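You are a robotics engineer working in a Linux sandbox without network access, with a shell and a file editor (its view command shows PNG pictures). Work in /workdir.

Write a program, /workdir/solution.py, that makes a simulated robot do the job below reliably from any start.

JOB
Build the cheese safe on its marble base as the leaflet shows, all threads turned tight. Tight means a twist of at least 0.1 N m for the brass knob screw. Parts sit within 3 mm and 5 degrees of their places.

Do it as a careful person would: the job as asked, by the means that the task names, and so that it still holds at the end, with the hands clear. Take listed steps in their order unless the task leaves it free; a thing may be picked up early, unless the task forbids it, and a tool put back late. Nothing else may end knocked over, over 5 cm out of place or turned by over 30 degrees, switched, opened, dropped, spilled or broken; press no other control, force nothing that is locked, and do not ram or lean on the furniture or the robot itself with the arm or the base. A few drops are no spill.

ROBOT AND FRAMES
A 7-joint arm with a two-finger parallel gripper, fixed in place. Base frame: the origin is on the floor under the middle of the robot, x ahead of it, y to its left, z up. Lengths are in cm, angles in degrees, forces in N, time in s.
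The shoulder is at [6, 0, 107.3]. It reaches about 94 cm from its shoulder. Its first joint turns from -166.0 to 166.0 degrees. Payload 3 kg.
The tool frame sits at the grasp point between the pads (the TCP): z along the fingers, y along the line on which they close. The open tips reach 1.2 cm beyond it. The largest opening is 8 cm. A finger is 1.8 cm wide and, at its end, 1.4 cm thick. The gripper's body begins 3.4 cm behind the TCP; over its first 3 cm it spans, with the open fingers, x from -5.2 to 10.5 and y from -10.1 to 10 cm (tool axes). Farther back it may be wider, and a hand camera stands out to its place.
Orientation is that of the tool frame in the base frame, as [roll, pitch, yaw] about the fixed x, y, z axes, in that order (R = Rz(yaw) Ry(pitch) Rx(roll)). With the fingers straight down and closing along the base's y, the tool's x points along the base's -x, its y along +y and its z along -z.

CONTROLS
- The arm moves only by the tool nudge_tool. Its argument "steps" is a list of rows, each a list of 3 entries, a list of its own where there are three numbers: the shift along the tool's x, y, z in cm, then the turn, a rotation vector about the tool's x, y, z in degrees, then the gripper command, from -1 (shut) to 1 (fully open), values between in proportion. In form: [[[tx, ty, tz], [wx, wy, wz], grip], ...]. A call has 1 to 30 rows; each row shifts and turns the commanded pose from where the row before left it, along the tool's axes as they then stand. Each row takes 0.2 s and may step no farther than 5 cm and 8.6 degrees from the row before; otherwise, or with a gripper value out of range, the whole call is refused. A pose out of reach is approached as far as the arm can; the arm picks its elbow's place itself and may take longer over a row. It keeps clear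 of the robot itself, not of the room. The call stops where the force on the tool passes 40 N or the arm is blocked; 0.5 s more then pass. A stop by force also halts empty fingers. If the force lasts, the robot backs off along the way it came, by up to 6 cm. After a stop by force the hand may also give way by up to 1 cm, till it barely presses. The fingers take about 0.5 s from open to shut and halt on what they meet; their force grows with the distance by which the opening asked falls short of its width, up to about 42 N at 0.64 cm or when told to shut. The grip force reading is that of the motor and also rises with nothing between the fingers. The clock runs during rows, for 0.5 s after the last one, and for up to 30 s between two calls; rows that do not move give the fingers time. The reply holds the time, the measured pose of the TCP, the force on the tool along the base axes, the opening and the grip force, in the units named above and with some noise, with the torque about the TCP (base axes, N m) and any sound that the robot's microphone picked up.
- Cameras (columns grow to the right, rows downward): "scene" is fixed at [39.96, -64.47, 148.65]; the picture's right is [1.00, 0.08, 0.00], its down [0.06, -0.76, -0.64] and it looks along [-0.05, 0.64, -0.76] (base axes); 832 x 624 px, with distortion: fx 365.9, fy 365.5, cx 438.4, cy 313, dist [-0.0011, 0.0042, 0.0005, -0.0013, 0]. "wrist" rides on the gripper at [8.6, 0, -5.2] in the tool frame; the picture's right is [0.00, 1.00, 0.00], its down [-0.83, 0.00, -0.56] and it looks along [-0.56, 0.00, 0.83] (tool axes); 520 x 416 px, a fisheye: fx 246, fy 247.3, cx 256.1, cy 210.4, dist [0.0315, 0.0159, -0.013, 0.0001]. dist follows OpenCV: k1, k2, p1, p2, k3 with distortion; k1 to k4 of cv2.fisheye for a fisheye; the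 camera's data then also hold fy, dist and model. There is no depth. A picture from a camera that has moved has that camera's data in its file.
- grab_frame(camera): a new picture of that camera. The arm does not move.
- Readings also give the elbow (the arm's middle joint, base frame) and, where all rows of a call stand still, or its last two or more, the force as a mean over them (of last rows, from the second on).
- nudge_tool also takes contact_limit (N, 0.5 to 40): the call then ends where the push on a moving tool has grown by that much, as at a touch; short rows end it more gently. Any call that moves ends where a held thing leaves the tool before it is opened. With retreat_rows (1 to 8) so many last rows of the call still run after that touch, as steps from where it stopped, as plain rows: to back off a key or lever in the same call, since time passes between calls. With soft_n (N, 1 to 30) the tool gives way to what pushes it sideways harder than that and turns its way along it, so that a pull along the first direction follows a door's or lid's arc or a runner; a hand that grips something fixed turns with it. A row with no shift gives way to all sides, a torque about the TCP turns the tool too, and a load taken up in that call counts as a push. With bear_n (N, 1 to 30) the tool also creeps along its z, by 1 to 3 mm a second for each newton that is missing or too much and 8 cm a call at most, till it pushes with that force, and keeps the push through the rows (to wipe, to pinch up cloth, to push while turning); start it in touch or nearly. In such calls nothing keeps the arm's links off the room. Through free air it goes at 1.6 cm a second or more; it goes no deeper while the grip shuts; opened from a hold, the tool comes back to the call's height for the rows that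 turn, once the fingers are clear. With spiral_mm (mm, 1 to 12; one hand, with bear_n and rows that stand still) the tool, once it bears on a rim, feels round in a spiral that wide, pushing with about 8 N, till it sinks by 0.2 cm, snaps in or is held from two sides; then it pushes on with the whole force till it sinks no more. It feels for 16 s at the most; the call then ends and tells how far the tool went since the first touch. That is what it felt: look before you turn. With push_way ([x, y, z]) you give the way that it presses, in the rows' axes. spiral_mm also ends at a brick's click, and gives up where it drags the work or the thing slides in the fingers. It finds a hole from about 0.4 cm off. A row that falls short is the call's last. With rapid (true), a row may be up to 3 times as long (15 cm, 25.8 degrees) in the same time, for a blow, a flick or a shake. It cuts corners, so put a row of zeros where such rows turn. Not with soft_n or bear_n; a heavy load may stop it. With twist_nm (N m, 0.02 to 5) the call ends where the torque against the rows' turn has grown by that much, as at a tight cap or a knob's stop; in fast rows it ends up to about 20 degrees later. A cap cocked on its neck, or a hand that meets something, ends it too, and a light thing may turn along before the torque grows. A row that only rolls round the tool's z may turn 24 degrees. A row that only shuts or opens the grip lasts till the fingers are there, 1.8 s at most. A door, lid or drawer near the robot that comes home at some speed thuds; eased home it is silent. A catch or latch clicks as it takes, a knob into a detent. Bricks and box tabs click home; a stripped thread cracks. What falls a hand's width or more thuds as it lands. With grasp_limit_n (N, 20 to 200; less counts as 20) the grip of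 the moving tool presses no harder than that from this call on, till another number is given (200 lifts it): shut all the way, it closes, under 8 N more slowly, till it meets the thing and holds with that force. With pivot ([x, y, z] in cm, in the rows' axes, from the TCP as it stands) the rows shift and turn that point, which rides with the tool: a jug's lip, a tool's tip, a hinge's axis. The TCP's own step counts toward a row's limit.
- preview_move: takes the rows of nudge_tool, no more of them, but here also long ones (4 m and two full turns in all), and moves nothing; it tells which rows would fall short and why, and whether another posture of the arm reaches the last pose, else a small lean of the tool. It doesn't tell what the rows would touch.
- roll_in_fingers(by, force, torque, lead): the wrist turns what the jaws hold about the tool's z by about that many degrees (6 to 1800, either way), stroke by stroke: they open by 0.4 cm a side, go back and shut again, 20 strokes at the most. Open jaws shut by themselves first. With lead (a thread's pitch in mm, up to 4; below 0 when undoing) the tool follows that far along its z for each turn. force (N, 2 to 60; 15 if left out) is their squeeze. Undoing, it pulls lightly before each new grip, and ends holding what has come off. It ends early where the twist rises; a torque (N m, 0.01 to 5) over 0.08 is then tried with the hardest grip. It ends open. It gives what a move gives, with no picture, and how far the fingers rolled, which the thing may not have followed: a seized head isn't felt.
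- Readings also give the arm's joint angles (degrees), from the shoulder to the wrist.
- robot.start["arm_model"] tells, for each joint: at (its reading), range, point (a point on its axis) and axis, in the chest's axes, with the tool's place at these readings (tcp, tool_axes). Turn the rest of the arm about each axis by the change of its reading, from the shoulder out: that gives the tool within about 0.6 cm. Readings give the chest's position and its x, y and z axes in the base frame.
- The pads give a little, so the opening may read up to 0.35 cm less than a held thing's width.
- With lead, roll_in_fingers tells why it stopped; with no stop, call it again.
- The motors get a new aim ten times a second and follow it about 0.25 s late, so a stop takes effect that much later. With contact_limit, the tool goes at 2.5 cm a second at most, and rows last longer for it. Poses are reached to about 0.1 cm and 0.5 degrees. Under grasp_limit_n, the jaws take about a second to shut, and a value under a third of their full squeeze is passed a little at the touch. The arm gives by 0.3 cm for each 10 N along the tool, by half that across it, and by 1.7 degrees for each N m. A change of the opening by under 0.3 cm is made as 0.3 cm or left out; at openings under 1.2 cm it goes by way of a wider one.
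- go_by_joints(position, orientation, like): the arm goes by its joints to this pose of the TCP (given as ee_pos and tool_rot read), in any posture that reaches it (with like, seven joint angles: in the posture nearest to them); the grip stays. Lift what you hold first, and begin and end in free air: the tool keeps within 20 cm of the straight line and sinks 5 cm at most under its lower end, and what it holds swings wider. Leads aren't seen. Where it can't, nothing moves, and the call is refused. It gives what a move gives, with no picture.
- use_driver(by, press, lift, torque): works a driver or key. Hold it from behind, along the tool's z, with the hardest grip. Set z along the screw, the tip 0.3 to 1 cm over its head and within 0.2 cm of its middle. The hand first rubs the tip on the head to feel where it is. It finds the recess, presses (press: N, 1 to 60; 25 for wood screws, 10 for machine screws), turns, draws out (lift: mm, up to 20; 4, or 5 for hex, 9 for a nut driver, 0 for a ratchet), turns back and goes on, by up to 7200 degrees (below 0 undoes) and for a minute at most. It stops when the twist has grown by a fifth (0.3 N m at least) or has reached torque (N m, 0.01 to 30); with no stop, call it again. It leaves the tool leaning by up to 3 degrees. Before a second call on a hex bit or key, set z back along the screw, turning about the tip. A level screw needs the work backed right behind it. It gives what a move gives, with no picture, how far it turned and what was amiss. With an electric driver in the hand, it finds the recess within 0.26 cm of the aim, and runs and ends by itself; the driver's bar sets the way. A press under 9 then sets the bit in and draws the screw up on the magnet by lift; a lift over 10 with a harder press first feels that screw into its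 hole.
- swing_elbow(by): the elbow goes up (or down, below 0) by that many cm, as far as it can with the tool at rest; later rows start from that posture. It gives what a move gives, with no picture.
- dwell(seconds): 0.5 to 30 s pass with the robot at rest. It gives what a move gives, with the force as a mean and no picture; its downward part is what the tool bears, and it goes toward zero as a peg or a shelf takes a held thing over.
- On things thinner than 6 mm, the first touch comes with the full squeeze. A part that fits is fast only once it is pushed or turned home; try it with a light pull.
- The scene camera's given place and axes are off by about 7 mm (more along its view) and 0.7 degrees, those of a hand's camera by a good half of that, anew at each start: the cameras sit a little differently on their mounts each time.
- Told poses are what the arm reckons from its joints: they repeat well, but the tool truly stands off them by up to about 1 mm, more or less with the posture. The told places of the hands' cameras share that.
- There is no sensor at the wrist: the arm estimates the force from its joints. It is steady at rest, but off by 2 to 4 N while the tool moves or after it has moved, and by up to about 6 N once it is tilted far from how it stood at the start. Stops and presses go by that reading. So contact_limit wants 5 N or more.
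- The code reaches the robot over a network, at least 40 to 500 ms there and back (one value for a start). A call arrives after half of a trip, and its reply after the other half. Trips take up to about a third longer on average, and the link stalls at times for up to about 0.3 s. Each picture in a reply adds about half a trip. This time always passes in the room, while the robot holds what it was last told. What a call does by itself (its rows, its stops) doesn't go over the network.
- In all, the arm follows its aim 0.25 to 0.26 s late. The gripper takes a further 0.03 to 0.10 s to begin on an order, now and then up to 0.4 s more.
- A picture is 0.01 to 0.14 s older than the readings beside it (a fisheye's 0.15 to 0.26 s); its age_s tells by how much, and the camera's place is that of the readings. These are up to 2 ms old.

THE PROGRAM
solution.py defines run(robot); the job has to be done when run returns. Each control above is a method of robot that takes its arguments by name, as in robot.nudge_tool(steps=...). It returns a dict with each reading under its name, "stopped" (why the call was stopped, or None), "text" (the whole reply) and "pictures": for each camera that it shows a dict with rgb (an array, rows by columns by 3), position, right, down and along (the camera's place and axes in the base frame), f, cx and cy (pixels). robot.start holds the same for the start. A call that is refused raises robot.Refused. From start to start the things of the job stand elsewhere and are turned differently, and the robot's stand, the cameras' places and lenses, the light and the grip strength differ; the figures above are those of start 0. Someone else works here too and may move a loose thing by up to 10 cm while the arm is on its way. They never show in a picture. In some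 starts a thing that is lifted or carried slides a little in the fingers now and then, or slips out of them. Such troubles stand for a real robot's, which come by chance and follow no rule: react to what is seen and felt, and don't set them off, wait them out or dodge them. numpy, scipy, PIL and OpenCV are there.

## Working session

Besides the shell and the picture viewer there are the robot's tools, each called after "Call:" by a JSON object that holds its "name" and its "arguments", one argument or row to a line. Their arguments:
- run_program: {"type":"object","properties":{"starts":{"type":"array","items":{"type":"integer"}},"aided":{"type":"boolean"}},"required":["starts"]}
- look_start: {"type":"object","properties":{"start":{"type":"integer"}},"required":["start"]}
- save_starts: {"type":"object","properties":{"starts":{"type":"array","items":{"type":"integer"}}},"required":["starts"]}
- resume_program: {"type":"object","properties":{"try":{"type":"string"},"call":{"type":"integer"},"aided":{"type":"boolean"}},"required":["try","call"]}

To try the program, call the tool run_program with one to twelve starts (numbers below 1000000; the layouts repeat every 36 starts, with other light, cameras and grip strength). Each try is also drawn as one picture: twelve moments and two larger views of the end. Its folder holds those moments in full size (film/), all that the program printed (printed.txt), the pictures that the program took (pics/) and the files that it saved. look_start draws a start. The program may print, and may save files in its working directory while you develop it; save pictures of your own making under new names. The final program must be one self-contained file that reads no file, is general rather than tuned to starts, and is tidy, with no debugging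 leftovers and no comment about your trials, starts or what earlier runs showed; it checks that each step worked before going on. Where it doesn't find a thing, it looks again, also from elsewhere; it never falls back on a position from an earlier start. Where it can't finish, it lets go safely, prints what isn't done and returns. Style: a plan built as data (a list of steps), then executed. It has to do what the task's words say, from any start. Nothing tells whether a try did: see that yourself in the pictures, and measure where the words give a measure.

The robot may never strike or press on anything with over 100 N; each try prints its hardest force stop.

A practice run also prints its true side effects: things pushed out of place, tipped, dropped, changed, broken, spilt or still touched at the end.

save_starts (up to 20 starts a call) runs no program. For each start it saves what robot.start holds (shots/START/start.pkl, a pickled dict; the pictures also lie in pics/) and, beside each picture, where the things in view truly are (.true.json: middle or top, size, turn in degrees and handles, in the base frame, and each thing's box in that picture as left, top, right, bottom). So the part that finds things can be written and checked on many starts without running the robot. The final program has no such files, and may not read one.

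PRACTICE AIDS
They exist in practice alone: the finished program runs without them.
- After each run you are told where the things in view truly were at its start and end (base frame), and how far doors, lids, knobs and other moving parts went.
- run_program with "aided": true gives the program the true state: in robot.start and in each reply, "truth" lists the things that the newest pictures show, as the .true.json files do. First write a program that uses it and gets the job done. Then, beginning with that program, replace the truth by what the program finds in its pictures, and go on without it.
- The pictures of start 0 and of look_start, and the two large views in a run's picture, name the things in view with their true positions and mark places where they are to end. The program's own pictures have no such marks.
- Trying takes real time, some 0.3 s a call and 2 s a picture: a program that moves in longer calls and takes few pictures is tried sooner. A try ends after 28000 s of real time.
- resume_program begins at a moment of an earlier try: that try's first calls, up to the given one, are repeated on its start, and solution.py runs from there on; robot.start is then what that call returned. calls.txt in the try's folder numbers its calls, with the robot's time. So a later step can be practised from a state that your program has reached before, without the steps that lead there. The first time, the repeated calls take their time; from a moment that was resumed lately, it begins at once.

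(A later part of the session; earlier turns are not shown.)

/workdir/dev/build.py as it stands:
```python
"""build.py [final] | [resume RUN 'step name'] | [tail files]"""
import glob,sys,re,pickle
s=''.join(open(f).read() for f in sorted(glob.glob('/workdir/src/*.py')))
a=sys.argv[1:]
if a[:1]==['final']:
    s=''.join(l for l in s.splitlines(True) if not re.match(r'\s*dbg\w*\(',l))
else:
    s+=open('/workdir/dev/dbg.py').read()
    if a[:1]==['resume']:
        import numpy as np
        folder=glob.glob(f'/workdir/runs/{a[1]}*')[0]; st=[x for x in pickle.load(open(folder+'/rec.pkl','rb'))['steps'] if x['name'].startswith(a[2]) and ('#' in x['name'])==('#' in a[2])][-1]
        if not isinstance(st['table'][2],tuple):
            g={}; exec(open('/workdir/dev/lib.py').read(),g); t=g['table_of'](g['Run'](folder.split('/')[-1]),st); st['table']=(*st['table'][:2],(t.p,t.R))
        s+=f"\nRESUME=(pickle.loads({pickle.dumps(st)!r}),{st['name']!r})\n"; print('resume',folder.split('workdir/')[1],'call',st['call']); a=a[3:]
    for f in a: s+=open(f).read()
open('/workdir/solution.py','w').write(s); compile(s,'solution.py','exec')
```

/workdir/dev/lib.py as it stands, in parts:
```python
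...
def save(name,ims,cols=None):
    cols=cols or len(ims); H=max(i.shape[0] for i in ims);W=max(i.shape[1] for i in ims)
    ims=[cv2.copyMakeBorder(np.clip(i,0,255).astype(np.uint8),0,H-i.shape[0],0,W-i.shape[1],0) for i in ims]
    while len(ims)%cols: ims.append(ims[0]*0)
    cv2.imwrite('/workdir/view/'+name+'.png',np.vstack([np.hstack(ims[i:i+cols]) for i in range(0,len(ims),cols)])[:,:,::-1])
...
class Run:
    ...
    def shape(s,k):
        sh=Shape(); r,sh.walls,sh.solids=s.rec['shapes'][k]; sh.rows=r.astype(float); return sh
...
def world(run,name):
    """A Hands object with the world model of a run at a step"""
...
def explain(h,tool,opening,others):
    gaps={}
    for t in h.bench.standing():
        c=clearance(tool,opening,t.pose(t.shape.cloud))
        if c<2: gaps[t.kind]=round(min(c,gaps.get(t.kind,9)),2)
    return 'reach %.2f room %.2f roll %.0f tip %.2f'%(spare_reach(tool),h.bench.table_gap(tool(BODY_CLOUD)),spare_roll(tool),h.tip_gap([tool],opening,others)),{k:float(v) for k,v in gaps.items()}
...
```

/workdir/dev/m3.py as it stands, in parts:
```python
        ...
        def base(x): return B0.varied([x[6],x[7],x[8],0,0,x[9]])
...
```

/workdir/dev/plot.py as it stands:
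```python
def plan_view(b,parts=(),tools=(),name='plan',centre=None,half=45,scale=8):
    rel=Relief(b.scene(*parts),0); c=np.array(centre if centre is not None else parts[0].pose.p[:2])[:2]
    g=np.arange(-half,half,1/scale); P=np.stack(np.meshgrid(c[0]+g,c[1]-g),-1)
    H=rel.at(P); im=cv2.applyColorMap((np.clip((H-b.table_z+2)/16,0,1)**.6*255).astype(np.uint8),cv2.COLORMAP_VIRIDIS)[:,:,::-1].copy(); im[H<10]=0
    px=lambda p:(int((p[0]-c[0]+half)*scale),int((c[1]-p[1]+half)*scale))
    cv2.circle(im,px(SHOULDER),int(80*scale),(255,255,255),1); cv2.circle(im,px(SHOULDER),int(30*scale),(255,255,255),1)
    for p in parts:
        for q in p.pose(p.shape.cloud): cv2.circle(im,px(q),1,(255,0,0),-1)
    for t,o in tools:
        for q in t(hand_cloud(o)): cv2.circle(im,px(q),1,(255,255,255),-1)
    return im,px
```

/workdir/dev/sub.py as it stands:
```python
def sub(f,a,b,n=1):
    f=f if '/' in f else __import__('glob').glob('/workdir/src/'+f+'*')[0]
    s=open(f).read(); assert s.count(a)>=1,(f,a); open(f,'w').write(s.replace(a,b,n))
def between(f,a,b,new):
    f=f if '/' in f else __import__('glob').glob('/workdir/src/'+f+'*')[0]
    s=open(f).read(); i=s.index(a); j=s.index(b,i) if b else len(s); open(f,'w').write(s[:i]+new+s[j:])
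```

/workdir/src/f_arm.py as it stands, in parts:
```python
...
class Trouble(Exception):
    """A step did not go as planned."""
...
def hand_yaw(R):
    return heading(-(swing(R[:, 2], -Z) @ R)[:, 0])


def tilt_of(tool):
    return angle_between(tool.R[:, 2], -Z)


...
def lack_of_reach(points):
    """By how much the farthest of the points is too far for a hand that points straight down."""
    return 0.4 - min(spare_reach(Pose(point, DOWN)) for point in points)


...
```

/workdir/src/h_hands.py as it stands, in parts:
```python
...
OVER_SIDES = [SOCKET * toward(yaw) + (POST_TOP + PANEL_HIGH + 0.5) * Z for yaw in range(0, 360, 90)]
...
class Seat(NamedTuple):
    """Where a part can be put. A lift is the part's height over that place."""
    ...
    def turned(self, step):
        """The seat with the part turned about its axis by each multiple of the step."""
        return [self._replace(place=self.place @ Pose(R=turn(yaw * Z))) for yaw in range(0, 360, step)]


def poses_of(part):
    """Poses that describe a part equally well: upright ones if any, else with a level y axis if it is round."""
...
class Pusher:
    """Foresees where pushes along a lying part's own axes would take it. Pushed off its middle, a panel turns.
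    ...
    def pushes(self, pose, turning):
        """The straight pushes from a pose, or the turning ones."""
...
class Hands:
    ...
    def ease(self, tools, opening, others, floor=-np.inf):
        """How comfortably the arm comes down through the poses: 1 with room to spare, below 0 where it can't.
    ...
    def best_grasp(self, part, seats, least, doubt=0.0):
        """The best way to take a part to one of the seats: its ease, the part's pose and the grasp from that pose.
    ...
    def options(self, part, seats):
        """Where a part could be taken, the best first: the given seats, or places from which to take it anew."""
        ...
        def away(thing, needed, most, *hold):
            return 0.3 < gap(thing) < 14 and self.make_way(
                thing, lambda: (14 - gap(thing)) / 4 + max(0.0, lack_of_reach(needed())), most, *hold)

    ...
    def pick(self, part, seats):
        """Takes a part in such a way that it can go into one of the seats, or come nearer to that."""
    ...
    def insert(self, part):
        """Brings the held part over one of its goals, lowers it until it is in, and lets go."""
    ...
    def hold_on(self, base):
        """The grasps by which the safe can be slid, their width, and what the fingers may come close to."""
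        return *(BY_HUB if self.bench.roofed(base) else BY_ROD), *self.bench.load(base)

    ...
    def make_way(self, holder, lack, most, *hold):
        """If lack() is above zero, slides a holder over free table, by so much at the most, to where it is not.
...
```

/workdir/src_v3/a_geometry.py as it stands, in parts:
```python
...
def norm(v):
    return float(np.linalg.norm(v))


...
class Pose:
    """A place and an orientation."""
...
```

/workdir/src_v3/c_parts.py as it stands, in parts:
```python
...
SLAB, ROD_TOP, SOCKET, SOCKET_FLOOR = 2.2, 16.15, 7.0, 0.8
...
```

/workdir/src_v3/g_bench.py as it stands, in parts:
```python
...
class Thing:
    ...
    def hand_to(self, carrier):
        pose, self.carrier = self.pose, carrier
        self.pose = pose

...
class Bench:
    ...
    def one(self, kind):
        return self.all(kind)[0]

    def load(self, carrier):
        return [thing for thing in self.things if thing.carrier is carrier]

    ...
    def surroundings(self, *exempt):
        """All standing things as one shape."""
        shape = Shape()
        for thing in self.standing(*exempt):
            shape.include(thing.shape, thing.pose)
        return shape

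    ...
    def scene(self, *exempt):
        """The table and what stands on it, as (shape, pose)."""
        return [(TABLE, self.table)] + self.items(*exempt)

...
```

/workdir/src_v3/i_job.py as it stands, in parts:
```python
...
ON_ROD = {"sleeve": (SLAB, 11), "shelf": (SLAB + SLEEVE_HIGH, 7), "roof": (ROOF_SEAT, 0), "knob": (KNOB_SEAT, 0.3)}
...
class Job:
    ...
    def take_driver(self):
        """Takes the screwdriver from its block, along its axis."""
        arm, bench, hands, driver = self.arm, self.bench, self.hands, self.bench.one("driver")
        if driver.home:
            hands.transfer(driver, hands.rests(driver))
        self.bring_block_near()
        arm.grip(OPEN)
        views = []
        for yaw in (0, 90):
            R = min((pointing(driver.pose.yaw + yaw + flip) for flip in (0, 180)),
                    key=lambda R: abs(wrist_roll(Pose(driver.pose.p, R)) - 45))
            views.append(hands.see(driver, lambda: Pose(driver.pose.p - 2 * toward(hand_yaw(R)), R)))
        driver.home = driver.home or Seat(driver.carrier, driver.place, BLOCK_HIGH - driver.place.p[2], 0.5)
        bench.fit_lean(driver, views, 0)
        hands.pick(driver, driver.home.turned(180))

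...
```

```bash
cd /workdir; sed -n 92,135p src/h_hands.py; sed -n 300,358p src/h_hands.py; sed -n 383,396p src/h_hands.py; sed -n 434,562p src/h_hands.py
```

```text
def scoop(pose, grasp):
    """The poses by which the step behind one finger's pad gets under a flat panel's edge and lifts it.

    The finger presses on a little as it rises, to keep the edge on the step. Shutting does the last 18 degrees.
    """
    R, ahead = tipped_up(pose).R @ grasp.R, -unit(pose.R[:, 2] * (1, 1, 0))
    step = R @ (PAD_STEP * (1, -np.sign(R[2, 1]), 1))
    lip = (grasp.p[0], -0.3 * np.sign(pose.R[2, 1]), PANEL_HIGH)
    edges = [tipped_up(pose, short)(lip) for short in (90, 38, 28, 18)]
    way = [Pose(edge - step + 0.15 * (edge[2] - edges[0][2]) * ahead, R) for edge in edges]
    beside = way[0].shifted(-2.4 * ahead)
    return [beside.raised(4.5), beside] + way


def panel_grasps(pose):
    """Grasps along the upper long edge of a fallen panel. The camera sees it best from beyond its end."""
    flat = lies_flat(pose)
    for x, tilt in product((0, 1.5, 3, 4.2, 5.2, -1.5, -3, -5.2), (0,) if flat else range(-70, 71, 10)):
        grasp = Pose((x, 0, PANEL_HIGH - 0.7), pointing(180, tilt))
        down = -((tipped_up(pose) if flat else pose) @ grasp).R[2, 2]
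        if down > STEEPEST and pose.R[2, 2] > -0.3:
            yield 0.4 * (1 - down) + (0.08 if flat else 0.02) * abs(x) + 0.2 * (x < 0) + 0.004 * abs(tilt), grasp


def grasps_of(part, pose):
    """The ways to hold a part that is at a pose, each as a cost and the tool's pose in the part's frame."""
    rule = HANDLING[part.kind]
    if part.kind == "panel" and part.fallen:
        yield from panel_grasps(pose)
    elif pose.lean < 15 or not rule.pinches:
        deepest = 0.4 * (part.kind == "screw" and part.fallen)      # it may stand free, on its tip
        for tilt, yaw, deeper in product(rule.tilts, rule.yaws, {0, deepest}):
            tips = TIP * np.cos(np.radians(tilt)) + FINGER_HALF * np.sin(np.radians(abs(tilt)))
            height = max(rule.height, rule.ledge + tips + 0.12) - deeper
            yield 0.006 * abs(tilt) + deepest - deeper, Pose(height * Z, pointing(yaw, tilt))
    else:
        for R in (pointing(yaw, tilt) for yaw in range(0, 360, 90) for tilt in range(-180, 180, 5)):
            _, slope, down = -pose.R[2] @ R
            if down > STEEPEST and abs(slope) < STEEPEST_SHUT:
                for (rank, height), pad in product(enumerate(rule.pinches), PADS):
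                    yield 0.4 * (1 - down) + 0.05 * rank + 0.2 * pad @ pad, Pose(height * Z - R @ pad, R)

            shows_badly = norm(thing.ground.pose.p - was.p) < 0.4
        raise Trouble(f"the {thing.ground.kind} could not be measured")

    def take_stock(self):
        """Once the hand is empty, looks at what was moved and at all that it may have shoved along.

        Tells whether there was any such thing.
        """
        doubted = [thing for thing in self.bench.standing() if thing.doubted and thing.carrier is None]
        if self.held or not doubted:
            return False
        thing = min(doubted, key=lambda thing: thing.kind == "base")
        thing.doubted, self.troubled = False, True
        self.arm.grip(OPEN)
        self.see(thing)
        if not self.take_stock() and thing.kind == "base":
            self.bring_base_near()
        return True

    # Choosing a grasp

    def tip_gap(self, tools, opening, others):
        """How far the fingertips stay from the table and from the other things."""
        corners = rectangle(2 * FINGER_HALF, opening) + rectangle(2 * FINGER_HALF, opening + 2.8)
        tips = np.vstack([tool([(x, y, TIP) for x, y in corners]) for tool in tools])
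        return min(self.bench.table_gap(tips), -others.depths(tips).max())

    def ease(self, tools, opening, others, floor=-np.inf):
        """How comfortably the arm comes down through the poses: 1 with room to spare, below 0 where it can't.

        It looks no further once the result is below the floor.
        """
        bench = self.bench

        def measures():
            for tool in tools[::-1]:
                yield 4 * bench.table_gap(tool(finger_cloud(opening)))
                yield bench.table_gap(tool(BODY_CLOUD))
                yield min(spare_reach(tool) / 1.3, spare_bend(tool) / 3, spare_roll(tool) / 12)
                yield wrist_of(tool)[2] - LINK_RADIUS - 1 - bench.table_z
            yield 4 * self.tip_gap(tools, opening, others)
            for tool in tools[::-1] + [within_reach(tools[0].raised(by)) for by in (4, 8)]:
                yield clearance(tool, opening, others.cloud) / 1.5

        ease = 1.0
        for measure in measures():
            ease = min(ease, measure)
            if ease < floor:
                break
        return ease

    def way_in(self, part, pose, grasp):
        """The fingers' opening and the poses by which they come to a grasp on a part that is at a pose."""
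        tool, opening = pose @ grasp, HANDLING[part.kind].opening
        if part.kind == "screw" and not part.fallen:
            return opening, [tool.shifted(3 * part.carrier.pose.R @ -Y + 2 * Z), tool]
        if part.kind == "panel" and lies_flat(pose):
            return OPEN, scoop(pose, grasp)
        return opening, [tool.varied([0, 0, -4.5, 0, 0, 0]), tool]
        merit, best = -np.inf, (least, None, None)
        for cost, pose, grasp in sorted(options, key=by_first):
            floor = max(least, merit + cost)
            if floor > 0.98:
                break
            opening, way = self.way_in(part, pose, grasp)
            ease = self.ease(way, opening, beside, floor + doubt) - doubt
            if pose.lean >= 15 and part.kind not in ("shelf", "roof") and ease > floor:
                ease = min(ease, clearance(grasp, opening, part.shape.cloud) / 0.6)
            if ease > floor:
                ease = min(ease, self.best_seat(part, grasp, seats, others, floor)[0])
            if ease > floor:
                merit, best = ease - cost, (ease, pose, grasp)
        return best

    def plan(self, part, seats):
        """A grasp for the best of the options, which become the goals; None if there is none."""
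        for least in (0.2, 0.0) if part.fallen else (-0.4,):
            for goals in filter(None, self.options(part, seats)):
                _, pose, grasp = self.best_grasp(part, goals, least)
                if grasp:
                    dbg("grasp", part.kind, "yaw", hand_yaw(grasp.R), "tilt", tilt_of(grasp), (_, tilt_of(pose @ grasp), pose.lean), grasp.p, "to", goals[0].carrier and goals[0].carrier.kind, goals[0].place.lean)
                    part.pose, self.goals = pose, goals
                    return grasp
        return None

    # Pushing a part to where it can be taken

    def best_push(self, part, seats):
        """The first of the pushes that take a part to where it can be grasped; None if there are none."""
        others, was = self.bench.surroundings(part), poses_of(part)[0]
        pusher = Pusher(part, self.bench.scene(part), lambda way: self.ease(way, 0, others, 0.15) > 0.15)
        try:
            ends, tried = pusher.search(was), [was.p]
            for push, part.pose in islice(ends, 300):
                if part.kind != "panel" and any(norm(part.pose.p - p) < 1.2 + 0.3 * len(tried) for p in tried):
                    continue
                tried.append(part.pose.p)
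                if any(self.best_grasp(part, goals, 0.1, 0.45)[2] for goals in filter(None, self.options(part, seats))):
                    dbg("push", part.kind, push.shift, "from", was(part.shape.middle), "toward", part.pose(part.shape.middle), push.start.p)
                    return push
        finally:
            part.pose = was
        return None

    def dislodge(self, part, seats):
        """Does one thing toward getting at a fallen part, and looks where it then lies."""
        if part.kind == "screw" and (tool := self.rough_pinch(part)):
            self.fish_out(part, tool)
        elif push := self.best_push(part, seats):
            self.shove(part, push)
        else:
            self.give_room(part)
        self.arm.grip(OPEN)
        part.lost = not self.bench.examine(part)
        if part.lost:
            raise Trouble(f"the {part.kind} went astray")

    def shove(self, part, push):
        """Pushes a part once. A long push toward the table's edge stops short, for a look."""
        arm, bench = self.arm, self.bench
        wary = norm(push.shift) > 8 and bench.from_edge(push.end(part.shape.middle)) < 5
        shift = push.shift - 4 * wary * unit(push.shift)
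        arm.grip(0)
        bench.fly(push.start)
        arm.creep(push.start)
        arm.feel(push.start.shifted(shift), 9, 0.5)
        part.pose = push.end.shifted((arm.pose.p - push.start.p - push.shift) * (1, 1, 0))
        arm.move(arm.aim.shifted(-0.6 * unit(shift)))
        arm.lift(5, 9)

    def give_room(self, part):
        """Slides the safe, or the screwdriver's block if that is nearer, away from a part."""
        base, block, driver = map(self.bench.one, ("base", "block", "driver"))

        def gap(thing):
            return thing.gaps_to(part).mean()

        def away(thing, needed, most, *hold):
            return 0.3 < gap(thing) < 14 and self.make_way(
                thing, lambda: (14 - gap(thing)) / 4 + max(0.0, lack_of_reach(needed())), most, *hold)

        if not (gap(block) + 2 < gap(base) and driver.carrier is block and
                away(block, lambda: driver.pose(DRIVER_OUT), 9, *BY_BLOCK) or
                away(base, lambda: base.pose(OVER_SIDES), 12, *self.hold_on(base))):
            part.hemmed_in = True
            raise Trouble(f"the hand cannot get at the {part.kind}")

    def rough_pinch(self, part):
        """A pose at which the fingers get round the screw, at whatever angle to it; None if there is none."""
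        others, middle, best = self.bench.surroundings(part), part.pose(part.shape.middle), (0.0, None)
        for tilt, yaw, pad in product((0, 15, -15, 30, -30, -45), ANY_YAW, PADS):
            tool = Pose(middle, pointing(yaw, tilt)) @ Pose(-pad)
            if self.tip_gap([tool], ROUGH_OPENING, others) > best[0] / 4:
                ease = self.ease([tool @ Pose(-4.5 * Z), tool], ROUGH_OPENING, others, best[0])
                best = max(best, (min(ease, 0.5) - 0.002 * abs(tilt) - 0.1 * abs(pad[0]), tool), key=by_first)
        dbg("rough", best[0], best[1] and tilt_of(best[1]))
        return best[1]

    def fish_out(self, part, tool):
        """Pinches a part at a pose of the tool, and lets it go where there is room."""
        arm, before = self.arm, tool @ Pose(-4.5 * Z)
        arm.grip(ROUGH_OPENING)
        self.bench.fly(before)
        arm.creep(before)
        arm.move(before)
        self.pinch(part, tool)
        part.hand_to(arm)
        arm.creep(before)
        self.put_away(part)

    def put_away(self, part):
        """Lowers a part onto free table, however it is held, and lets go."""
        arm, spot = self.arm, next(self.bench.free_spots(part))
        lowest = min(part.pose(part.shape.cloud)[:, 2].min(), arm.pose(finger_cloud(0))[:, 2].min())
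        tool = Pose(spot + (arm.pose.p[2] - lowest) * Z, turn((azimuth(spot) - azimuth(arm.aim.p)) * Z) @ arm.aim.R)
        self.bench.fly(tool)
        arm.feel(tool.raised(-0.5), 7, 0.3)
        arm.grip(max(ROUGH_OPENING, HANDLING[part.kind].opening))
        part.hand_to(None)
        part.fallen = True
        arm.lift(6, 9)

    # Taking a part

    def come_near(self, part, seats):
        """Brings the open hand close to a part, measuring it on the way, and returns the grasp."""
        arm, bench, unconfirmed_at = self.arm, self.bench, np.zeros(3)
        for _ in range(8):
            grasp, planned = self.plan(part, seats), part.pose
            if not grasp:
                if part.fallen:
                    self.dislodge(part, seats)
                elif not self.take_stock():
                    self.give_room(part)
                continue
            opening = self.way_in(part, part.pose, grasp)[0]
            arm.grip(opening if part.kind == "screw" else min(OPEN, opening + 2))

            def before():
                return self.way_in(part, part.pose, grasp)[1][0]

            views = [self.see(part, before)]
```

```bash
cd /workdir; sed -n 136,282p src/h_hands.py; grep -n "^def world" -A22 dev/lib.py | cut -c1-200; cat dev/t_fuzz.py | cut -c1-220
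```

```text
class Push(NamedTuple):
    """A straight push with the shut fingers."""
    cost: float
    start: Pose         # of the tool
    shift: np.ndarray
    end: Pose           # of the part


def laid_flat(part, pose, level):
    """A lying part's pose once it has come to rest on a level."""
    up = pose.R[:, 1 if part.kind == "panel" else np.abs(pose.R[2]).argmax()]
    flat = turned_about_middle(part.shape, pose, pose.R.T @ swing(up * np.sign(up[2]), Z) @ pose.R)
    return flat.raised(level - flat(part.shape.cloud)[:, 2].min())


class Pusher:
    """Foresees where pushes along a lying part's own axes would take it. Pushed off its middle, a panel turns.

    The function has_room tells whether the shut hand can go through some poses.
    """

    RUN_UP, LENGTHS, MOST_TURN = 0.8, np.arange(0, 36, 0.5), 31
    LEANS = (0, 0), (13, 0), (26, 0), (26, 40), (26, -40), (36, 0)      # for reach: by how much, and how far aside

    def __init__(self, part, scene, has_room):
        self.part, self.has_room, self.relief, cloud = part, has_room, Relief(scene, 0), part.shape.cloud
        self.near, self.firm = self.relief.widened(1.25), self.relief.widened(-1.5)
        self.core = np.unique(np.clip(cloud, cloud.min(0) + 0.29, cloud.max(0) - 0.29).round(1), axis=0)
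        self.halves, self.hand = np.ptp(cloud, axis=0) / 2, hand_cloud(0)[hand_cloud(0)[:, 2] > -6] - TIP * Z

    def pushes(self, pose, turning):
        """The straight pushes from a pose, or the turning ones."""
        halves, round_ = self.halves, self.part.kind in SPINLESS + ("driver",)
        if round_ and abs(pose.R[2, 2]) > 0.96:
            ways = [(toward(yaw), halves[0]) for yaw in range(0, 360, 30)]
        else:
            ways = [(sign * pose.R[:, index], halves[index]) for index in ((2,) if round_ else range(3))
                    for sign in (1, -1) if abs(pose.R[2, index]) < 0.42 and np.ptp(self.core[:, index]) > 0.1]
        for (axis, half), side in product(ways, (-1, 1) if turning else (0,)):
            yield from self.along(pose, axis, half, side * (halves[0] + halves[2] - half - 2))

    def turns(self, half, aside):
        """How far the part turns over the lengths when it is pushed so far behind and left of its middle."""
        first, lever = np.arctan2(aside, half), np.hypot(aside, half)
        growth = np.exp(self.LENGTHS * lever / (0.7 * self.halves @ self.halves + lever ** 2))
        turns = np.degrees(first - 2 * np.arctan(np.tan(first / 2) * growth))
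        return turns[np.abs(turns) < self.MOST_TURN]

    def pokers(self, rear, ahead, aside):
        """The ways to set the fingertips behind a point: a cost, their pose and the most that they may be raised."""
        for (lean, side), yaw in product(self.LEANS, (0, 180, 90, 270)):
            R = turn(-lean * toward(azimuth(rear) + side + 90)) @ pointing(heading(ahead) + yaw)
            deep, wide = (1.4, FINGER_HALF) if yaw % 180 else (FINGER_HALF, 1.4)
            nose, edge = (R @ turn(yaw * Z) @ np.diag([-deep, wide, 0])).T[:2]
            # They touch with the lower end of their leading edge, or with the end nearer the part's middle.
            end = 0.6 * np.sign(edge[2]) if abs(edge[2]) > 0.1 else np.sign(aside * np.cross(ahead, edge)[2])
            tip = Pose((rear - nose + end * edge - self.RUN_UP * ahead) * (1, 1, 0), R)
            ceiling = rear[2] + 0.05 - nose[2] + abs(edge[2])
            if 0.2 - self.relief.gap(tip(self.hand)) < ceiling and spare_roll(tip) > 25:
                yield 2 * (yaw % 180 > 0) + 0.1 * lean, tip, ceiling

    def along(self, pose, axis, half, aside):
        middle, ahead, turns = pose(self.part.shape.middle), unit(axis * (1, 1, 0)), self.turns(half, aside)
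        rear, lengths = middle - half * axis + aside * np.cross(Z, ahead), self.LENGTHS[:len(turns)]
        rear[2] = max(rear[2], self.relief.at(rear + 0.3 * ahead) + 0.3)
        spins, shifts = turn(turns[:, None] * Z), lengths[:, None] * ahead
        bodies = ((pose(self.core) - rear) @ spins.transpose(0, 2, 1)
                  + (rear + shifts + lengths[:, None] * max(axis[2], 0) * Z)[:, None])
        gaps, levels = self.relief.gap(bodies), self.relief.at(bodies).max(1)
        firm = (self.firm.at(spins @ (middle - rear) + rear + shifts) > levels - 0.1) & (levels > 0)
        open_way = np.logical_and.accumulate(gaps > min(0, gaps[0]) - 0.05)
        open_way[2:] &= np.logical_and.accumulate(levels > levels[0] - 0.5)[:-2]    # it drops away from the fingers
        propped = (abs(axis[2]) < 0.09) & ~firm[0] & (lengths < 7) & (levels > levels[0] - 0.1)
        costs = 8 + lengths + 0.5 * np.cumsum(self.near.gap(bodies) < 0)
        wanted = open_way & (firm | propped) & (lengths > 0) & (not aside or lengths % 2 == 0)
        for cost, tip, ceiling in self.pokers(rear, ahead, aside) if wanted.any() else ():
            travels = (shifts + (lengths > 0)[:, None] * self.RUN_UP * ahead)[:np.flatnonzero(wanted)[-1] + 1]
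            heights = np.maximum.accumulate(0.2 - self.relief.gap(tip(self.hand) + travels[:, None]))
            radii = np.linalg.norm((tip.p + travels - SHOULDER)[:, :2], axis=1)
            can = (heights < ceiling) & (radii > 30) & (radii < min(79 + 0.3 * tilt_of(tip), 88))
            picked = np.flatnonzero(wanted[:len(can)] & np.logical_and.accumulate(can))
            starts = [tip.raised(max(heights[i], rear[2] - 1)) @ Pose(-TIP * Z) for i in picked]
            for i, start in zip(picked, starts) if starts and self.has_room(starts[:1]) else ():
                moved = Pose(rear + shifts[i], spins[i]) @ pose.shifted(-rear)
                yield Push(costs[i] + cost, start, travels[i],
                           laid_flat(self.part, moved, levels[i]) if firm[i] else moved)
                wanted[i] = False
            if not wanted.any():
                return

    def looks_free(self, pose):
        """Whether a finger could get under a panel's long edge, or down on both sides of another part."""
        if self.part.kind == "panel":
            spots = pose([(x, 0, z) for x in range(-5, 6, 2) for z in (-0.6, PANEL_HIGH + 0.6)])
            return (spots[:, 2] - self.near.at(spots)).max() > 2.2
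        spots = pose(self.part.shape.middle) + 2.5 * np.array([X, Y, -X, -Y])
        return self.near.gap(spots) > 0 and self.firm.at(spots).min() > 0

    def possible(self, push):
        return not push or self.has_room([push.start.shifted(share * push.shift) for share in (0.5, 1)])

    def ways_to_edge(self, level):
        """A map of how far a panel at a level has to go round everything to get over the table's near edge."""
        ways, cells = copy(self.relief), np.indices(self.relief.heights.shape).T.swapaxes(0, 1)
        in_reach = np.linalg.norm(ways.CORNER + ways.STEP * cells - SHOULDER[:2], axis=-1) < 80
        free = in_reach & (ways.widened(PANEL_HIGH / 2).heights < level + 0.1)
        reached, ways.heights = free & (ways.heights == 0), np.zeros(free.shape)
        for _ in range(90):
            ways.heights += ~reached
            reached = cv2.dilate(reached.astype(np.uint8), np.ones((7, 7))) & free > 0
        return ways

    def search(self, pose):
        """Where runs of possible pushes lead, the likeliest first, as (first push, pose)."""
        panel, middle = self.part.kind == "panel", self.part.shape.middle
        level = self.relief.heights[self.relief.heights > 0].min()
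        ways, queue, order, seen, expanded = self.ways_to_edge(level), [], counter(), set(), set()

        def add(cost, first, push, end, turning=False):
            guess = 2 * ways.at(end(middle)) * panel if end(middle)[2] < level + 0.6 else 30
            heappush(queue, (cost + guess, next(order), cost, first, push, end, turning))

        add(0, None, None, pose)
        while queue and len(expanded) < 500:
            _, _, cost, first, push, end, turning = heappop(queue)
            fine, coarse = ((*np.round(end(middle) / step), round(wrap(end.yaw - pose.yaw, 180) / 12), turning)
                            for step in (0.5, 2.5))
            tempting = push and fine not in seen and self.looks_free(end)
            if (tempting or coarse not in expanded) and self.possible(push):
                seen.add(fine)
                if tempting:
                    yield first, end
                if coarse not in expanded:
                    expanded.add(coarse)
                    for push in self.pushes(end, turning):
                        add(cost + push.cost, first or push, push, push.end)
                    if panel and abs(end.R[2, 1]) > 0.99 and not turning:
                        add(cost + 15, first, None, end, True)


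class Hands:
    """Taking parts and putting them in."""

    def __init__(self, bench):
        self.arm, self.bench = bench.arm, bench
        self.goals = self.bound_for = None      # the seats that the part in hand may go to, and the chosen one
66:def world(run,name):
67-    """A Hands object with the world model of a run at a step"""
68-    R=Run(run); st=[s for s in R.rec['steps'] if s['name'].startswith(name) and ('#' in name or '#' not in s['name'])][-1]; arm=FakeArm(); arm.mount=Pose(*st['mount']); b=Bench(arm); b.table_z,b.ta
69-    b.things=[Thing(k,Pose(*p)) for k,p,_ in st['things']]
70-    for t,(_,_,c) in zip(b.things,st['things']): t.carrier=None if c is None else arm if c<0 else b.things[c]
71-    for t,(l,f,c,h) in zip(b.things,st.get('extra',[])):
72-        t.lost,t.fallen=l,f; t.home=h and Seat(b.things[h[0]],Pose(*h[1]),h[2],h[3])
73-        if c: t.colours=np.zeros(np.prod(BINS),np.float32); t.colours[c[0]]=c[1]
74-    return R,b,Hands(b)
75-def explain(h,tool,opening,others):
76-    gaps={}
77-    for t in h.bench.standing():
78-        c=clearance(tool,opening,t.pose(t.shape.cloud))
79-        if c<2: gaps[t.kind]=round(min(c,gaps.get(t.kind,9)),2)
80-    return 'reach %.2f room %.2f roll %.0f tip %.2f'%(spare_reach(tool),h.bench.table_gap(tool(BODY_CLOUD)),spare_roll(tool),h.tip_gap([tool],opening,others)),{k:float(v) for k,v in gaps.items()}
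81-def guess_world(run,i):
82-    """The world model, part and views of a recorded call of guesses()"""
83-    R=Run(run); st=R.rec['guesses'][i]; arm=FakeArm(); arm.mount=Pose(*st['mount']); b=Bench(arm); b.table_z,b.table_tint=st['table'][:2]; b.table=Pose(*st['table'][2])
84-    b.things=[Thing(k,Pose(*p)) for k,p,_ in st['things']]
85-    for t,(_,_,c) in zip(b.things,st['things']): t.carrier=None if c is None else arm if c<0 else b.things[c]
86-    for t,(l,f,c,h) in zip(b.things,st['extra']):
87-        t.lost,t.fallen=l,f; t.home=h and Seat(b.things[h[0]],Pose(*h[1]),h[2],h[3])
88-        if c: t.colours=np.zeros(np.prod(BINS),np.float32); t.colours[c[0]]=c[1]
"""t_fuzz.py kind n seed: random lying states -> can the planner get the part in?"""
exec(open('/workdir/dev/lib.py').read()); exec(open('/workdir/dev/plot.py').read())
import time
kind,n,seed=sys.argv[1],int(sys.argv[2]),int(sys.argv[3]); rng=np.random.default_rng(seed)
RUNS=['052_start13','052_start14','052_start15','052_start16','052_start18','052_start22','051_start20','025_start0','025_start12','025_start2','025_start4','025_start5','025_start6','025_start8','025_start9','029_start7
RUNS=[d.split('/')[-1] for d in sorted(glob.glob('/workdir/runs/06[156]_*'))+sorted(glob.glob('/workdir/runs/05[78]_*'))]+RUNS[:7]
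STEP={'sleeve':['slide the sleeve'],'post':['set post 1','set post 2','set post 3','set post 4'],'panel':['slide in panel %d'%i for i in (1,2,3,4)],'knob':['put on the knob'],'screw':['run the screw'],'driver':['tighten'
def _slide(self,holder,shift,*a): holder.pose=holder.pose.shifted(shift); log.append('%s%.0f'%(holder.kind,norm(shift)))
Hands.slide=_slide
W={}; fails=[]; ok=0; npush=[]
def seats_for(b,step):
    base=b.one('base')
    if kind in ON_ROD: z,d=ON_ROD[kind]; return Seat(base,Pose(z*Z),ROD_TOP-z,d).turned(30)
    if kind=='post': x,y=CORNERS[int(step[-1])-1]; return [Seat(base,Pose.upright((x,y,.8),heading((-x,-y))-45),1.4)]
    if kind=='panel': i=int(step[-1])-1; return Seat(base,Pose.upright(7*toward(90*i+90)+2.2*Z,90*i),10.6,3).turned(180)
    if kind=='screw': return Seat(base,Pose(16.1*Z),.9,.4).turned(30)
    return Seat(b.one('block'),Pose((0,3,.5)),4,.5).turned(30)
while ok+len(fails)<n:
    run,step=rng.choice(RUNS),rng.choice(STEP)
    try: R,b,h=world(run,step)
    except IndexError: continue
    c=[p for p in b.all(kind) if p.carrier is not b.one('base') and not p.lost]
    if not c or any(t.carrier is b.arm for t in b.things): continue
    log=[]; base=b.one('base'); r0=norm((base.pose.p-SHOULDER)[:2])
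    if '-n' in sys.argv: h.make_way(base,lambda:(norm((base.pose.p-SHOULDER)[:2])-62)/4,14,*h.hold_on(base))
    p=min(c,key=lambda p:norm(p.pose.p-SHOULDER)); a,z=p.pose.p,b.one('base').pose.p
    if p.carrier: p.home=Seat(p.carrier,p.place,HOLDER_HIGH[p.carrier.kind]-p.place.p[2])
    p.hand_to(None); p.fallen=True; rel=Relief(b.scene(p),0)
    for k in range(300):
        at=a+rng.uniform(0,1)*(z-a)+rng.normal(size=3)*6
        if kind=='panel' and rng.random()<.5: at=seats_for(b,step)[0].pose().p; at=at+unit((at-z)*(1,1,0))*rng.uniform(7,13)+rng.normal(size=3)*3
        Rm=turn(rng.uniform(0,360)*Z)@(turn(90*X) if kind!='shelf' and not(kind=='knob' and rng.random()<.6) else turn(180*X*rng.integers(2)))@turn((0 if kind=='panel' else 90*rng.integers(4))*Z)
        if kind=='screw': Rm=turn(rng.uniform(0,360)*Z)@(turn(77*X) if rng.random()<.75 else UPSIDE_DOWN)
        pose=Pose(at-Rm@p.shape.middle,Rm); H=rel.at(pose(p.shape.cloud)); lvl=H.max()
        if (lvl<78.6 or kind in('screw','knob') and lvl<88) and lvl>70 and rel.widened(-1).at(at)>lvl-.1 and ('-w' not in sys.argv or rel.widened(1.6).at(at)>lvl+1): break
    else: continue
    p.pose=pose.raised(lvl-pose(p.shape.cloud)[:,2].min()); first=p.pose; seats=seats_for(b,step); t=time.time(); good=False
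    if '-o' in sys.argv and str(ok+len(fails)) not in sys.argv[sys.argv.index('-o')+1].split(','): ok+=1; continue
    try:
        for k in range(9):
            g=h.plan(p,seats)
            if not g and kind=='screw' and h.rough_pinch(p): p.pose=Pose(next(b.free_spots(p))+.4*Z,turn(rng.uniform(0,360)*Z)@turn(77*X)); p.pose=p.pose.raised(b.table_z-p.pose(p.shape.cloud)[:,2].min()); log.append('fi
            if not g: 
                push=h.best_push(p,seats)
                if push: p.pose=push.end; log.append('push%.0f'%norm(push.shift))
                else: h.give_room(p)
                continue
            s=h.best_seat(p,g,h.goals,b.surroundings(p))[1]; log.append('t%.0f>%s'%(tilt_of(p.pose@g),s.carrier.kind if s.carrier else 'bed' if s.place.lean>20 else 'rest'))
            if s.carrier is seats[0].carrier: good=True; break
            p.place,p.carrier,p.fallen=s.place,s.carrier,not s.carrier
            if kind=='screw' and s.place(1.45*Z)[2]>76.5: log[-1]+='%.0f'%s.place.lean; p.place=Pose(s.place(1.45*Z)-1.8*Z)
    except Trouble as e: log.append('TROUBLE')
    if not good or '-v' in sys.argv: print('ok  ' if good else 'FAIL',len(fails),'#%d'%(ok+len(fails)),run,step,first(p.shape.middle).round(1),'lean %.0f r %.0f'%(first.lean,norm((first(p.shape.middle)-SHOULDER)[:2])),lo
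    if not good: pickle.dump((run,step,[(t.place.p,t.place.R) for t in b.things],b.things.index(p)),open(f'/tmp/case_{kind}_{seed}_{len(fails)}.pkl','wb'))
    npush.append(sum(l.startswith('push') for l in log))
    if good: ok+=1
    else:
        p.carrier=None; fails.append(label(plan_view(b,[p],half=35,scale=5)[0],len(fails)))
print(kind,'ok',ok,'of',n,'pushes',np.bincount(npush))
if fails: save('fuzz_'+kind+str(seed),fails[:12],min(4,len(fails)))
```

```bash
cd /workdir; cat > /tmp/q.py <<'EOF'
exec(open('/workdir/dev/lib.py').read()); exec(open('/workdir/dev/plot.py').read())
import time
R,b,h=world('074_start84','slide the sleeve over the rod#5')
p=b.one('sleeve'); base=b.one('base'); p.lost=False
print(p.pose(p.shape.middle),p.pose.lean,p.fallen)
z,d=ON_ROD['sleeve']; seats=Seat(base,Pose(z*Z),ROD_TOP-z,d).turned(30)
t=time.time()
for goals in filter(None,h.options(p,seats)):
    e,pose,g=h.best_grasp(p,goals,-3); print(e,g and (tilt_of(pose@g),hand_yaw((pose@g).R),g.p), g and explain(h,pose@g,4,b.surroundings(p)),time.time()-t)
others=b.surroundings(p)
pu=Pusher(p,b.scene(p),lambda way:h.ease(way,0,others,0.15)>0.15)
print(len(list(pu.pushes(poses_of(p)[0],False))))
keep=b.things
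b.things=[t for t in keep if t.kind not in('panel','rack')]
for goals in filter(None,h.options(p,seats)):
    e,pose,g=h.best_grasp(p,goals,-3); print(e,g and (tilt_of(pose@g),hand_yaw((pose@g).R),g.p), g and explain(h,pose@g,4,b.surroundings(p)),time.time()-t)
b.things=keep
save('t',[plan_view(b,[p],half=40,scale=9)[0]])
EOF
python3 /tmp/q.py
```

```text
[47.012 47.362 77.348] 89.1529443808816 True
-0.7126276805079973 (19.152944380881603, 127.71985486060481, array([0.423, 0.   , 2.254])) ('reach 18.08 room 4.83 roll 128 tip 0.11', {'base': 0.21, 'panel': -1.07}) 2.9722325801849365
-0.7126276805079973 (19.152944380881603, 127.71985486060481, array([0.423, 0.   , 3.454])) ('reach 18.19 room 4.84 roll 127 tip 0.13', {'base': 1.27, 'panel': -1.07}) 8.334437370300293
-0.6060700832713243 (9.152944380881605, 127.71985486060481, array([0.443, 0.   , 2.178])) ('reach 17.83 room 6.73 roll 130 tip 0.23', {'base': -0.87, 'panel': -0.91}) 22.4713077545166
0
0.9854075832433803 (24.152944380881593, 127.71985486060481, array([0.68 , 0.   , 3.617])) ('reach 18.23 room 4.10 roll 123 tip 0.35', {'base': 1.85}) 23.44895911216736
0.9869026087103775 (29.152944380881614, 127.71985486060481, array([0.65 , 0.   , 3.675])) ('reach 18.13 room 3.06 roll 120 tip 0.30', {}) 24.924333810806274
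0.9993866579710639 (24.152944380881593, 127.71985486060481, array([0.68 , 0.   , 3.617])) ('reach 18.23 room 4.10 roll 123 tip 0.35', {'base': 1.85}) 27.9913387298584
```

View /workdir/view/t.png

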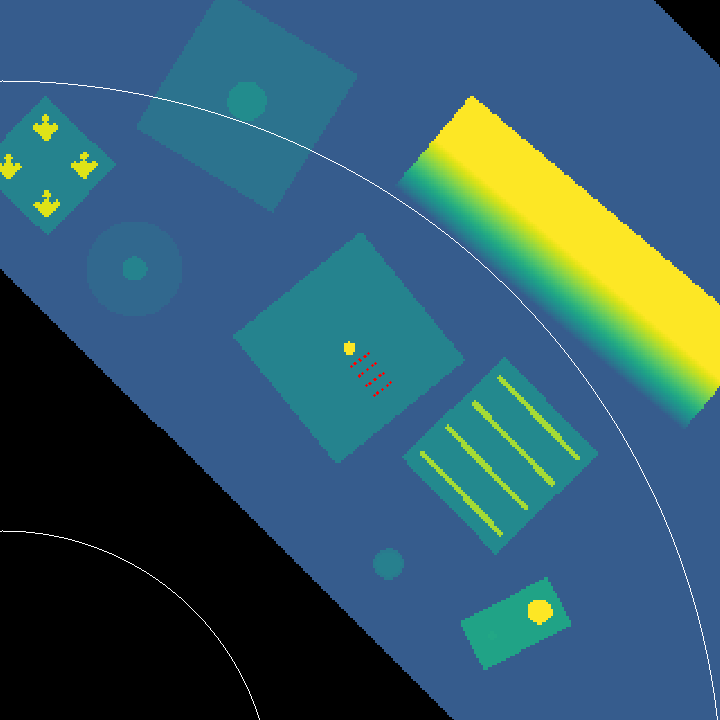

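```bash
cd /workdir; grep -n "class Thing" -A62 src/g_bench.py; grep -n "def surroundings" -A12 src/g_bench.py;  grep -n "def load" -A6 src/g_bench.py; grep -n "def examine" -A32 src/g_bench.py
```

```text
21:class Thing:
22-    """Something on the table. One that is carried by another, or by the arm, is placed in that frame."""
23-
24-    def __init__(self, kind, place=None, carrier=None):
25-        self.kind, self.shape, self.place, self.carrier = kind, SHAPES[kind], place, carrier
26-        self.lost = False       # its place is unknown
27-        self.fallen = False     # it may lie anyhow and on anything
28-        self.hemmed_in = False  # the hand could not get at it
29-        self.doubted = False    # it may have been moved unseen
30-        self.misses = 0         # how often in a row the fingers have missed it
31-        self.colours = None     # how common each colour is on it
32-        self.home = None        # its seat in the holder that it was taken from
33-        self.slid = np.zeros(3)     # how far the hand has slid it
34-
35-    @property
36-    def pose(self):
37-        return self.carrier.pose @ self.place if self.carrier else self.place
38-
39-    @pose.setter
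40-    def pose(self, pose):
41-        self.place = self.carrier.pose.inverse() @ pose if self.carrier else pose
42-
43-    @property
44-    def ground(self):
45-        """What stands on the table for it: its holder, or itself."""
46-        return self.carrier if isinstance(self.carrier, Thing) else self
47-
48-    def hand_to(self, carrier):
49-        pose, self.carrier = self.pose, carrier
50-        self.pose = pose
51-
52-    def gaps_to(self, other):
53-        """How far the points of another thing are from this one's footprint."""
54-        cloud = self.pose.inverse()(other.pose(other.shape.cloud))[:, :2]
55-        return np.linalg.norm(np.maximum(np.abs(cloud) - self.shape.cloud[:, :2].max(0), 0), axis=1)
56-
57-
58-class Bench:
59-    """What is known of the table, and the ways to move over it and to look at it."""
60-
61-    def __init__(self, arm):
62-        self.arm, self.things = arm, []
63-        self.table_z = self.table_tint = self.table = None
64-        self.memory = {}        # for a part, views of where it could fall
65-
66-    def all(self, kind):
67-        return [thing for thing in self.things if thing.kind == kind]
68-
69-    def one(self, kind):
70-        return self.all(kind)[0]
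71-
72-    def load(self, carrier):
73-        return [thing for thing in self.things if thing.carrier is carrier]
74-
75-    def roofed(self, thing):
76-        return any(part.kind == "roof" for part in self.load(thing))
77-
78-    def standing(self, *exempt):
79-        """The things whose places are known, but for what the hand holds."""
80-        return [thing for thing in self.things
81-                if thing not in exempt and thing.carrier is not self.arm and not thing.lost]
82-
83-    def surroundings(self, *exempt):
83:    def surroundings(self, *exempt):
84-        """All standing things as one shape."""
85-        shape = Shape()
86-        for thing in self.standing(*exempt):
87-            shape.include(thing.shape, thing.pose)
88-        return shape
89-
90-    def items(self, *exempt):
91-        return [(thing.shape, thing.pose) for thing in self.standing(*exempt)]
92-
93-    def scene(self, *exempt):
94-        """The table and what stands on it, as (shape, pose)."""
95-        return [(TABLE, self.table)] + self.items(*exempt)
72:    def load(self, carrier):
73-        return [thing for thing in self.things if thing.carrier is carrier]
74-
75-    def roofed(self, thing):
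76-        return any(part.kind == "roof" for part in self.load(thing))
77-
78-    def standing(self, *exempt):
367:    def examine(self, part, far_views=()):
368-        """Looks closely at a fallen part from all round, from over its full length; tells whether it is there."""
369-        shape = FALLEN_SHAPES[part.kind]
370-        middle, size = part.pose(shape.middle), np.ptp(shape.cloud, axis=0).max()
371-        over = np.r_[middle[:2], part.pose(shape.cloud)[:, 2].min() + min(size, 13) + 4]
372-        views = self.views_round(over, low=True) + [view for view in far_views if not view.earlier]
373-        found = self.guesses(part, views, middle - size / 3 - 1, middle + size / 3 + 1, 2, part.pose)
374-        dbg_truth(part.kind)
375-        chance = chance_for(part.kind) + 0.07
376-        merits = [(score + fit.quality - 0.8 if part.kind == "screw" else fit.support(chance), fit)
377-                  for score, fit in found]
378-        merit, fit = max(merits, key=by_first, default=(0, None))
379-        if merit <= 0:
380-            return False
381-        part.pose = fit.pose
382-        if part.kind == "post" and abs(part.pose.R[2, 2]) > 0.96:
383-            self.mend_grooves(part, views)
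384-        for post in self.load(self.one("stand")):
385-            if norm(post.pose.p - middle) < 14:
386-                self.fit_lean(post, views[:3])
387-        return True
388-
389-    def memorise(self, part, points):
390-        """Takes pictures round some points, against which a tiny part will stand out if it falls there."""
391-        self.arm.grip(OPEN)
392-        self.memory[part] = [view for point in points for view in self.views_round(point)]
393-        for view in self.memory[part]:
394-            view.image[render(view, [(part.shape, part.pose)], 0.4)[1] == 0] = np.nan
395-
396-    def look_again(self, earlier):
397-        view = self.look_from(earlier.tool)
398-        view.earlier = earlier
399-        return view
```

```bash
cd /workdir; cat > /tmp/p.py <<'EOF'
import sys
sys.path.insert(0,'dev')
from sub import *
sub('h', """                away(base, lambda: base.pose(OVER_SIDES), 12, *self.hold_on(base))):
            part.hemmed_in = True
            raise Trouble(f"the hand cannot get at the {part.kind}")
""", """                away(base, lambda: base.pose(OVER_SIDES), 12, *self.hold_on(base)) or
                gap(base) < 0.3 and self.take_along(part, base)):
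            part.hemmed_in = True
            raise Trouble(f"the hand cannot get at the {part.kind}")

    def take_along(self, part, base):
        \"\"\"Slides the safe, with a part that lies on it, away from the tall things around; tells whether it did.\"\"\"
        hold, cloud = self.hold_on(base), self.bench.surroundings(part, base, *self.bench.load(base)).cloud
        tall = cloud[cloud[:, 2] > part.pose.p[2] + 2, :2]

        def lack():
            gap = np.linalg.norm(tall - part.pose(part.shape.middle)[:2], axis=1).min(initial=20)
            return (20 - gap) / 4 + max(0.0, lack_of_reach(base.pose(OVER_SIDES)))

        part.hand_to(base)
        try:
            return self.make_way(base, lack, 12, *hold)
        finally:
            part.hand_to(None)
""")
sub('i', "hands.pick(driver, driver.home.turned(180))", "hands.pick(driver, [driver.home])")
EOF
python3 /tmp/p.py; python3 dev/build.py; python3 dev/lint.py
sed -i "s/^        Rm=turn(rng.uniform(0,360)\*Z)@(turn(90\*X) if kind!='shelf'/        if '-b' in sys.argv: at=z+rng.normal(size=3)*4.5\n&/" dev/t_fuzz.py; grep -n "'-b'" dev/t_fuzz.py
(timeout 550 python3 dev/t_fuzz.py sleeve 24 1 -b -v > /tmp/fa.txt 2>&1 &) ; timeout 550 python3 dev/t_fuzz.py sleeve 24 2 -b -v > /tmp/fb.txt 2>&1; sleep 5; cut -c1-200 /tmp/fa.txt /tmp/fb.txt | sed 's/slide the sleeve//'
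```

```text
unused globals ['run']
unread attrs set()
undefined set()
2943 lines
32:        if '-b' in sys.argv: at=z+rng.normal(size=3)*4.5
ok   0 #0 066_start61  [46.2 35.9 77.4] lean 90 r 54 ['t20>base'] 2s
ok   0 #1 061_start40  [46.3 52.9 77.4] lean 90 r 66 ['t25>base'] 1s
ok   0 #2 052_start15  [42.6 44.7 77.5] lean 90 r 58 ['t35>base'] 1s
ok   0 #3 061_start37  [41.8 46.9 77.4] lean 90 r 59 ['t20>base'] 0s
ok   0 #4 066_start62  [52.9 50.6 77.4] lean 90 r 69 ['t20>base'] 2s
ok   0 #5 065_start50  [34.8 53.1 77.4] lean 90 r 60 ['t20>base'] 0s
ok   0 #6 058_start25  [47.5 30.9 77.4] lean 90 r 52 ['t5>bed', 't20>base'] 22s
ok   0 #7 052_start15  [46.  39.8 77.5] lean 90 r 56 ['t20>base'] 3s
ok   0 #8 065_start52  [50.  42.5 77.4] lean 90 r 61 ['base12', 't25>base'] 23s
FAIL 0 #9 057_start31  [54.2 32.9 75.2] lean 90 r 58 ['base11', 'TROUBLE'] 24s
ok   1 #10 058_start28  [48.3 49.7 77.4] lean 90 r 65 ['t30>base'] 1s
ok   1 #11 051_start20  [41.2 59.5 77.4] lean 90 r 69 ['t20>base'] 1s
ok   1 #12 066_start59  [34.3 45.8 75.1] lean 90 r 54 ['t20>base'] 0s
ok   1 #13 061_start43  [47.2 58.2 77.3] lean 90 r 71 ['t20>base'] 2s
ok   1 #14 058_start32  [34.7 32.9 77.4] lean 90 r 44 ['t40>base'] 2s
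ok   1 #15 066_start62  [50.2 44.  77.3] lean 90 r 62 ['t40>base'] 1s
ok   1 #16 052_start13  [55.5 53.8 77.3] lean 90 r 73 ['t20>base'] 1s
ok   1 #17 058_start35  [42.1 47.4 77.5] lean 90 r 60 ['t30>base'] 2s
ok   1 #18 066_start63  [33.9 49.1 75.2] lean 90 r 56 ['t20>base'] 0s
ok   1 #19 065_start52  [52.4 49.7 77.5] lean 90 r 68 ['t25>base'] 1s
ok   1 #20 066_start50  [48.6 63.6 75.2] lean 90 r 77 ['t5>bed', 't20>base'] 3s
ok   1 #21 065_start57  [38.9 38.9 77.4] lean 90 r 51 ['base5', 't40>base'] 22s
ok   1 #22 058_start25  [38.4 40.7 77.4] lean 90 r 52 ['t40>base'] 1s
ok   1 #23 052_start22  [42.5 28.7 77.4] lean 90 r 46 ['t20>base'] 0s
sleeve ok 23 of 24 pushes [24]
ok   0 #0 052_start13  [57.5 49.3 77.3] lean 90 r 71 ['base4', 't20>base'] 24s
ok   0 #1 065_start50  [41.  59.3 77.4] lean 90 r 69 ['t30>base'] 1s
ok   0 #2 066_start60  [56.4 55.4 77.5] lean 90 r 75 ['t10>bed', 't20>base'] 15s
ok   0 #3 061_start43  [53.8 60.5 77.3] lean 90 r 77 ['t0>bed', 't20>base'] 7s
ok   0 #4 065_start56  [40.7 52.3 77.4] lean 90 r 63 ['t25>base'] 3s
ok   0 #5 058_start33  [49.8 39.9 75.2] lean 90 r 59 ['t20>base'] 1s
ok   0 #6 066_start60  [49.7 43.3 77.5] lean 90 r 62 ['t25>base'] 1s
ok   0 #7 061_start43  [45.3 55.2 77.3] lean 90 r 68 ['t20>base'] 2s
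ok   0 #8 058_start35  [42.  51.1 77.4] lean 90 r 63 ['t20>base'] 2s
ok   0 #9 052_start14  [35.7 58.8 77.4] lean 90 r 66 ['t25>base'] 2s
ok   0 #10 052_start14  [43.8 54.6 77.3] lean 90 r 66 ['t25>base'] 2s
ok   0 #11 066_start60  [52.9 41.2 77.4] lean 90 r 62 ['t20>base'] 3s
ok   0 #12 057_start23  [50.5 56.7 77.4] lean 90 r 72 ['t0>bed', 't20>base'] 10s
ok   0 #13 065_start50  [43.4 50.4 77.4] lean 90 r 63 ['t20>base'] 4s
ok   0 #14 065_start58  [50.3 34.6 77.4] lean 90 r 56 ['t0>bed', 't20>base'] 23s
ok   0 #15 057_start31  [40.3 44.5 77.4] lean 90 r 56 ['t20>base'] 0s
ok   0 #16 058_start28  [37.5 35.3 75.2] lean 90 r 47 ['t20>base'] 1s
ok   0 #17 065_start53  [50.9 38.1 77.4] lean 90 r 59 ['t35>base'] 0s
ok   0 #18 052_start22  [44.3 37.6 77.4] lean 90 r 54 ['t35>base'] 1s
ok   0 #19 061_start40  [52.7 48.1 77.4] lean 90 r 67 ['base9', 't30>base'] 24s
ok   0 #20 057_start27  [41.  30.9 77.4] lean 90 r 47 ['t40>base'] 3s
ok   0 #21 065_start56  [41.7 49.3 77.4] lean 90 r 61 ['t45>base'] 3s
ok   0 #22 065_start57  [35.5 37.3 77.4] lean 90 r 48 ['t20>base'] 1s
ok   0 #23 066_start50  [46.9 56.9 77.4] lean 90 r 70 ['t20>base'] 1s
sleeve ok 24 of 24 pushes [24]
```

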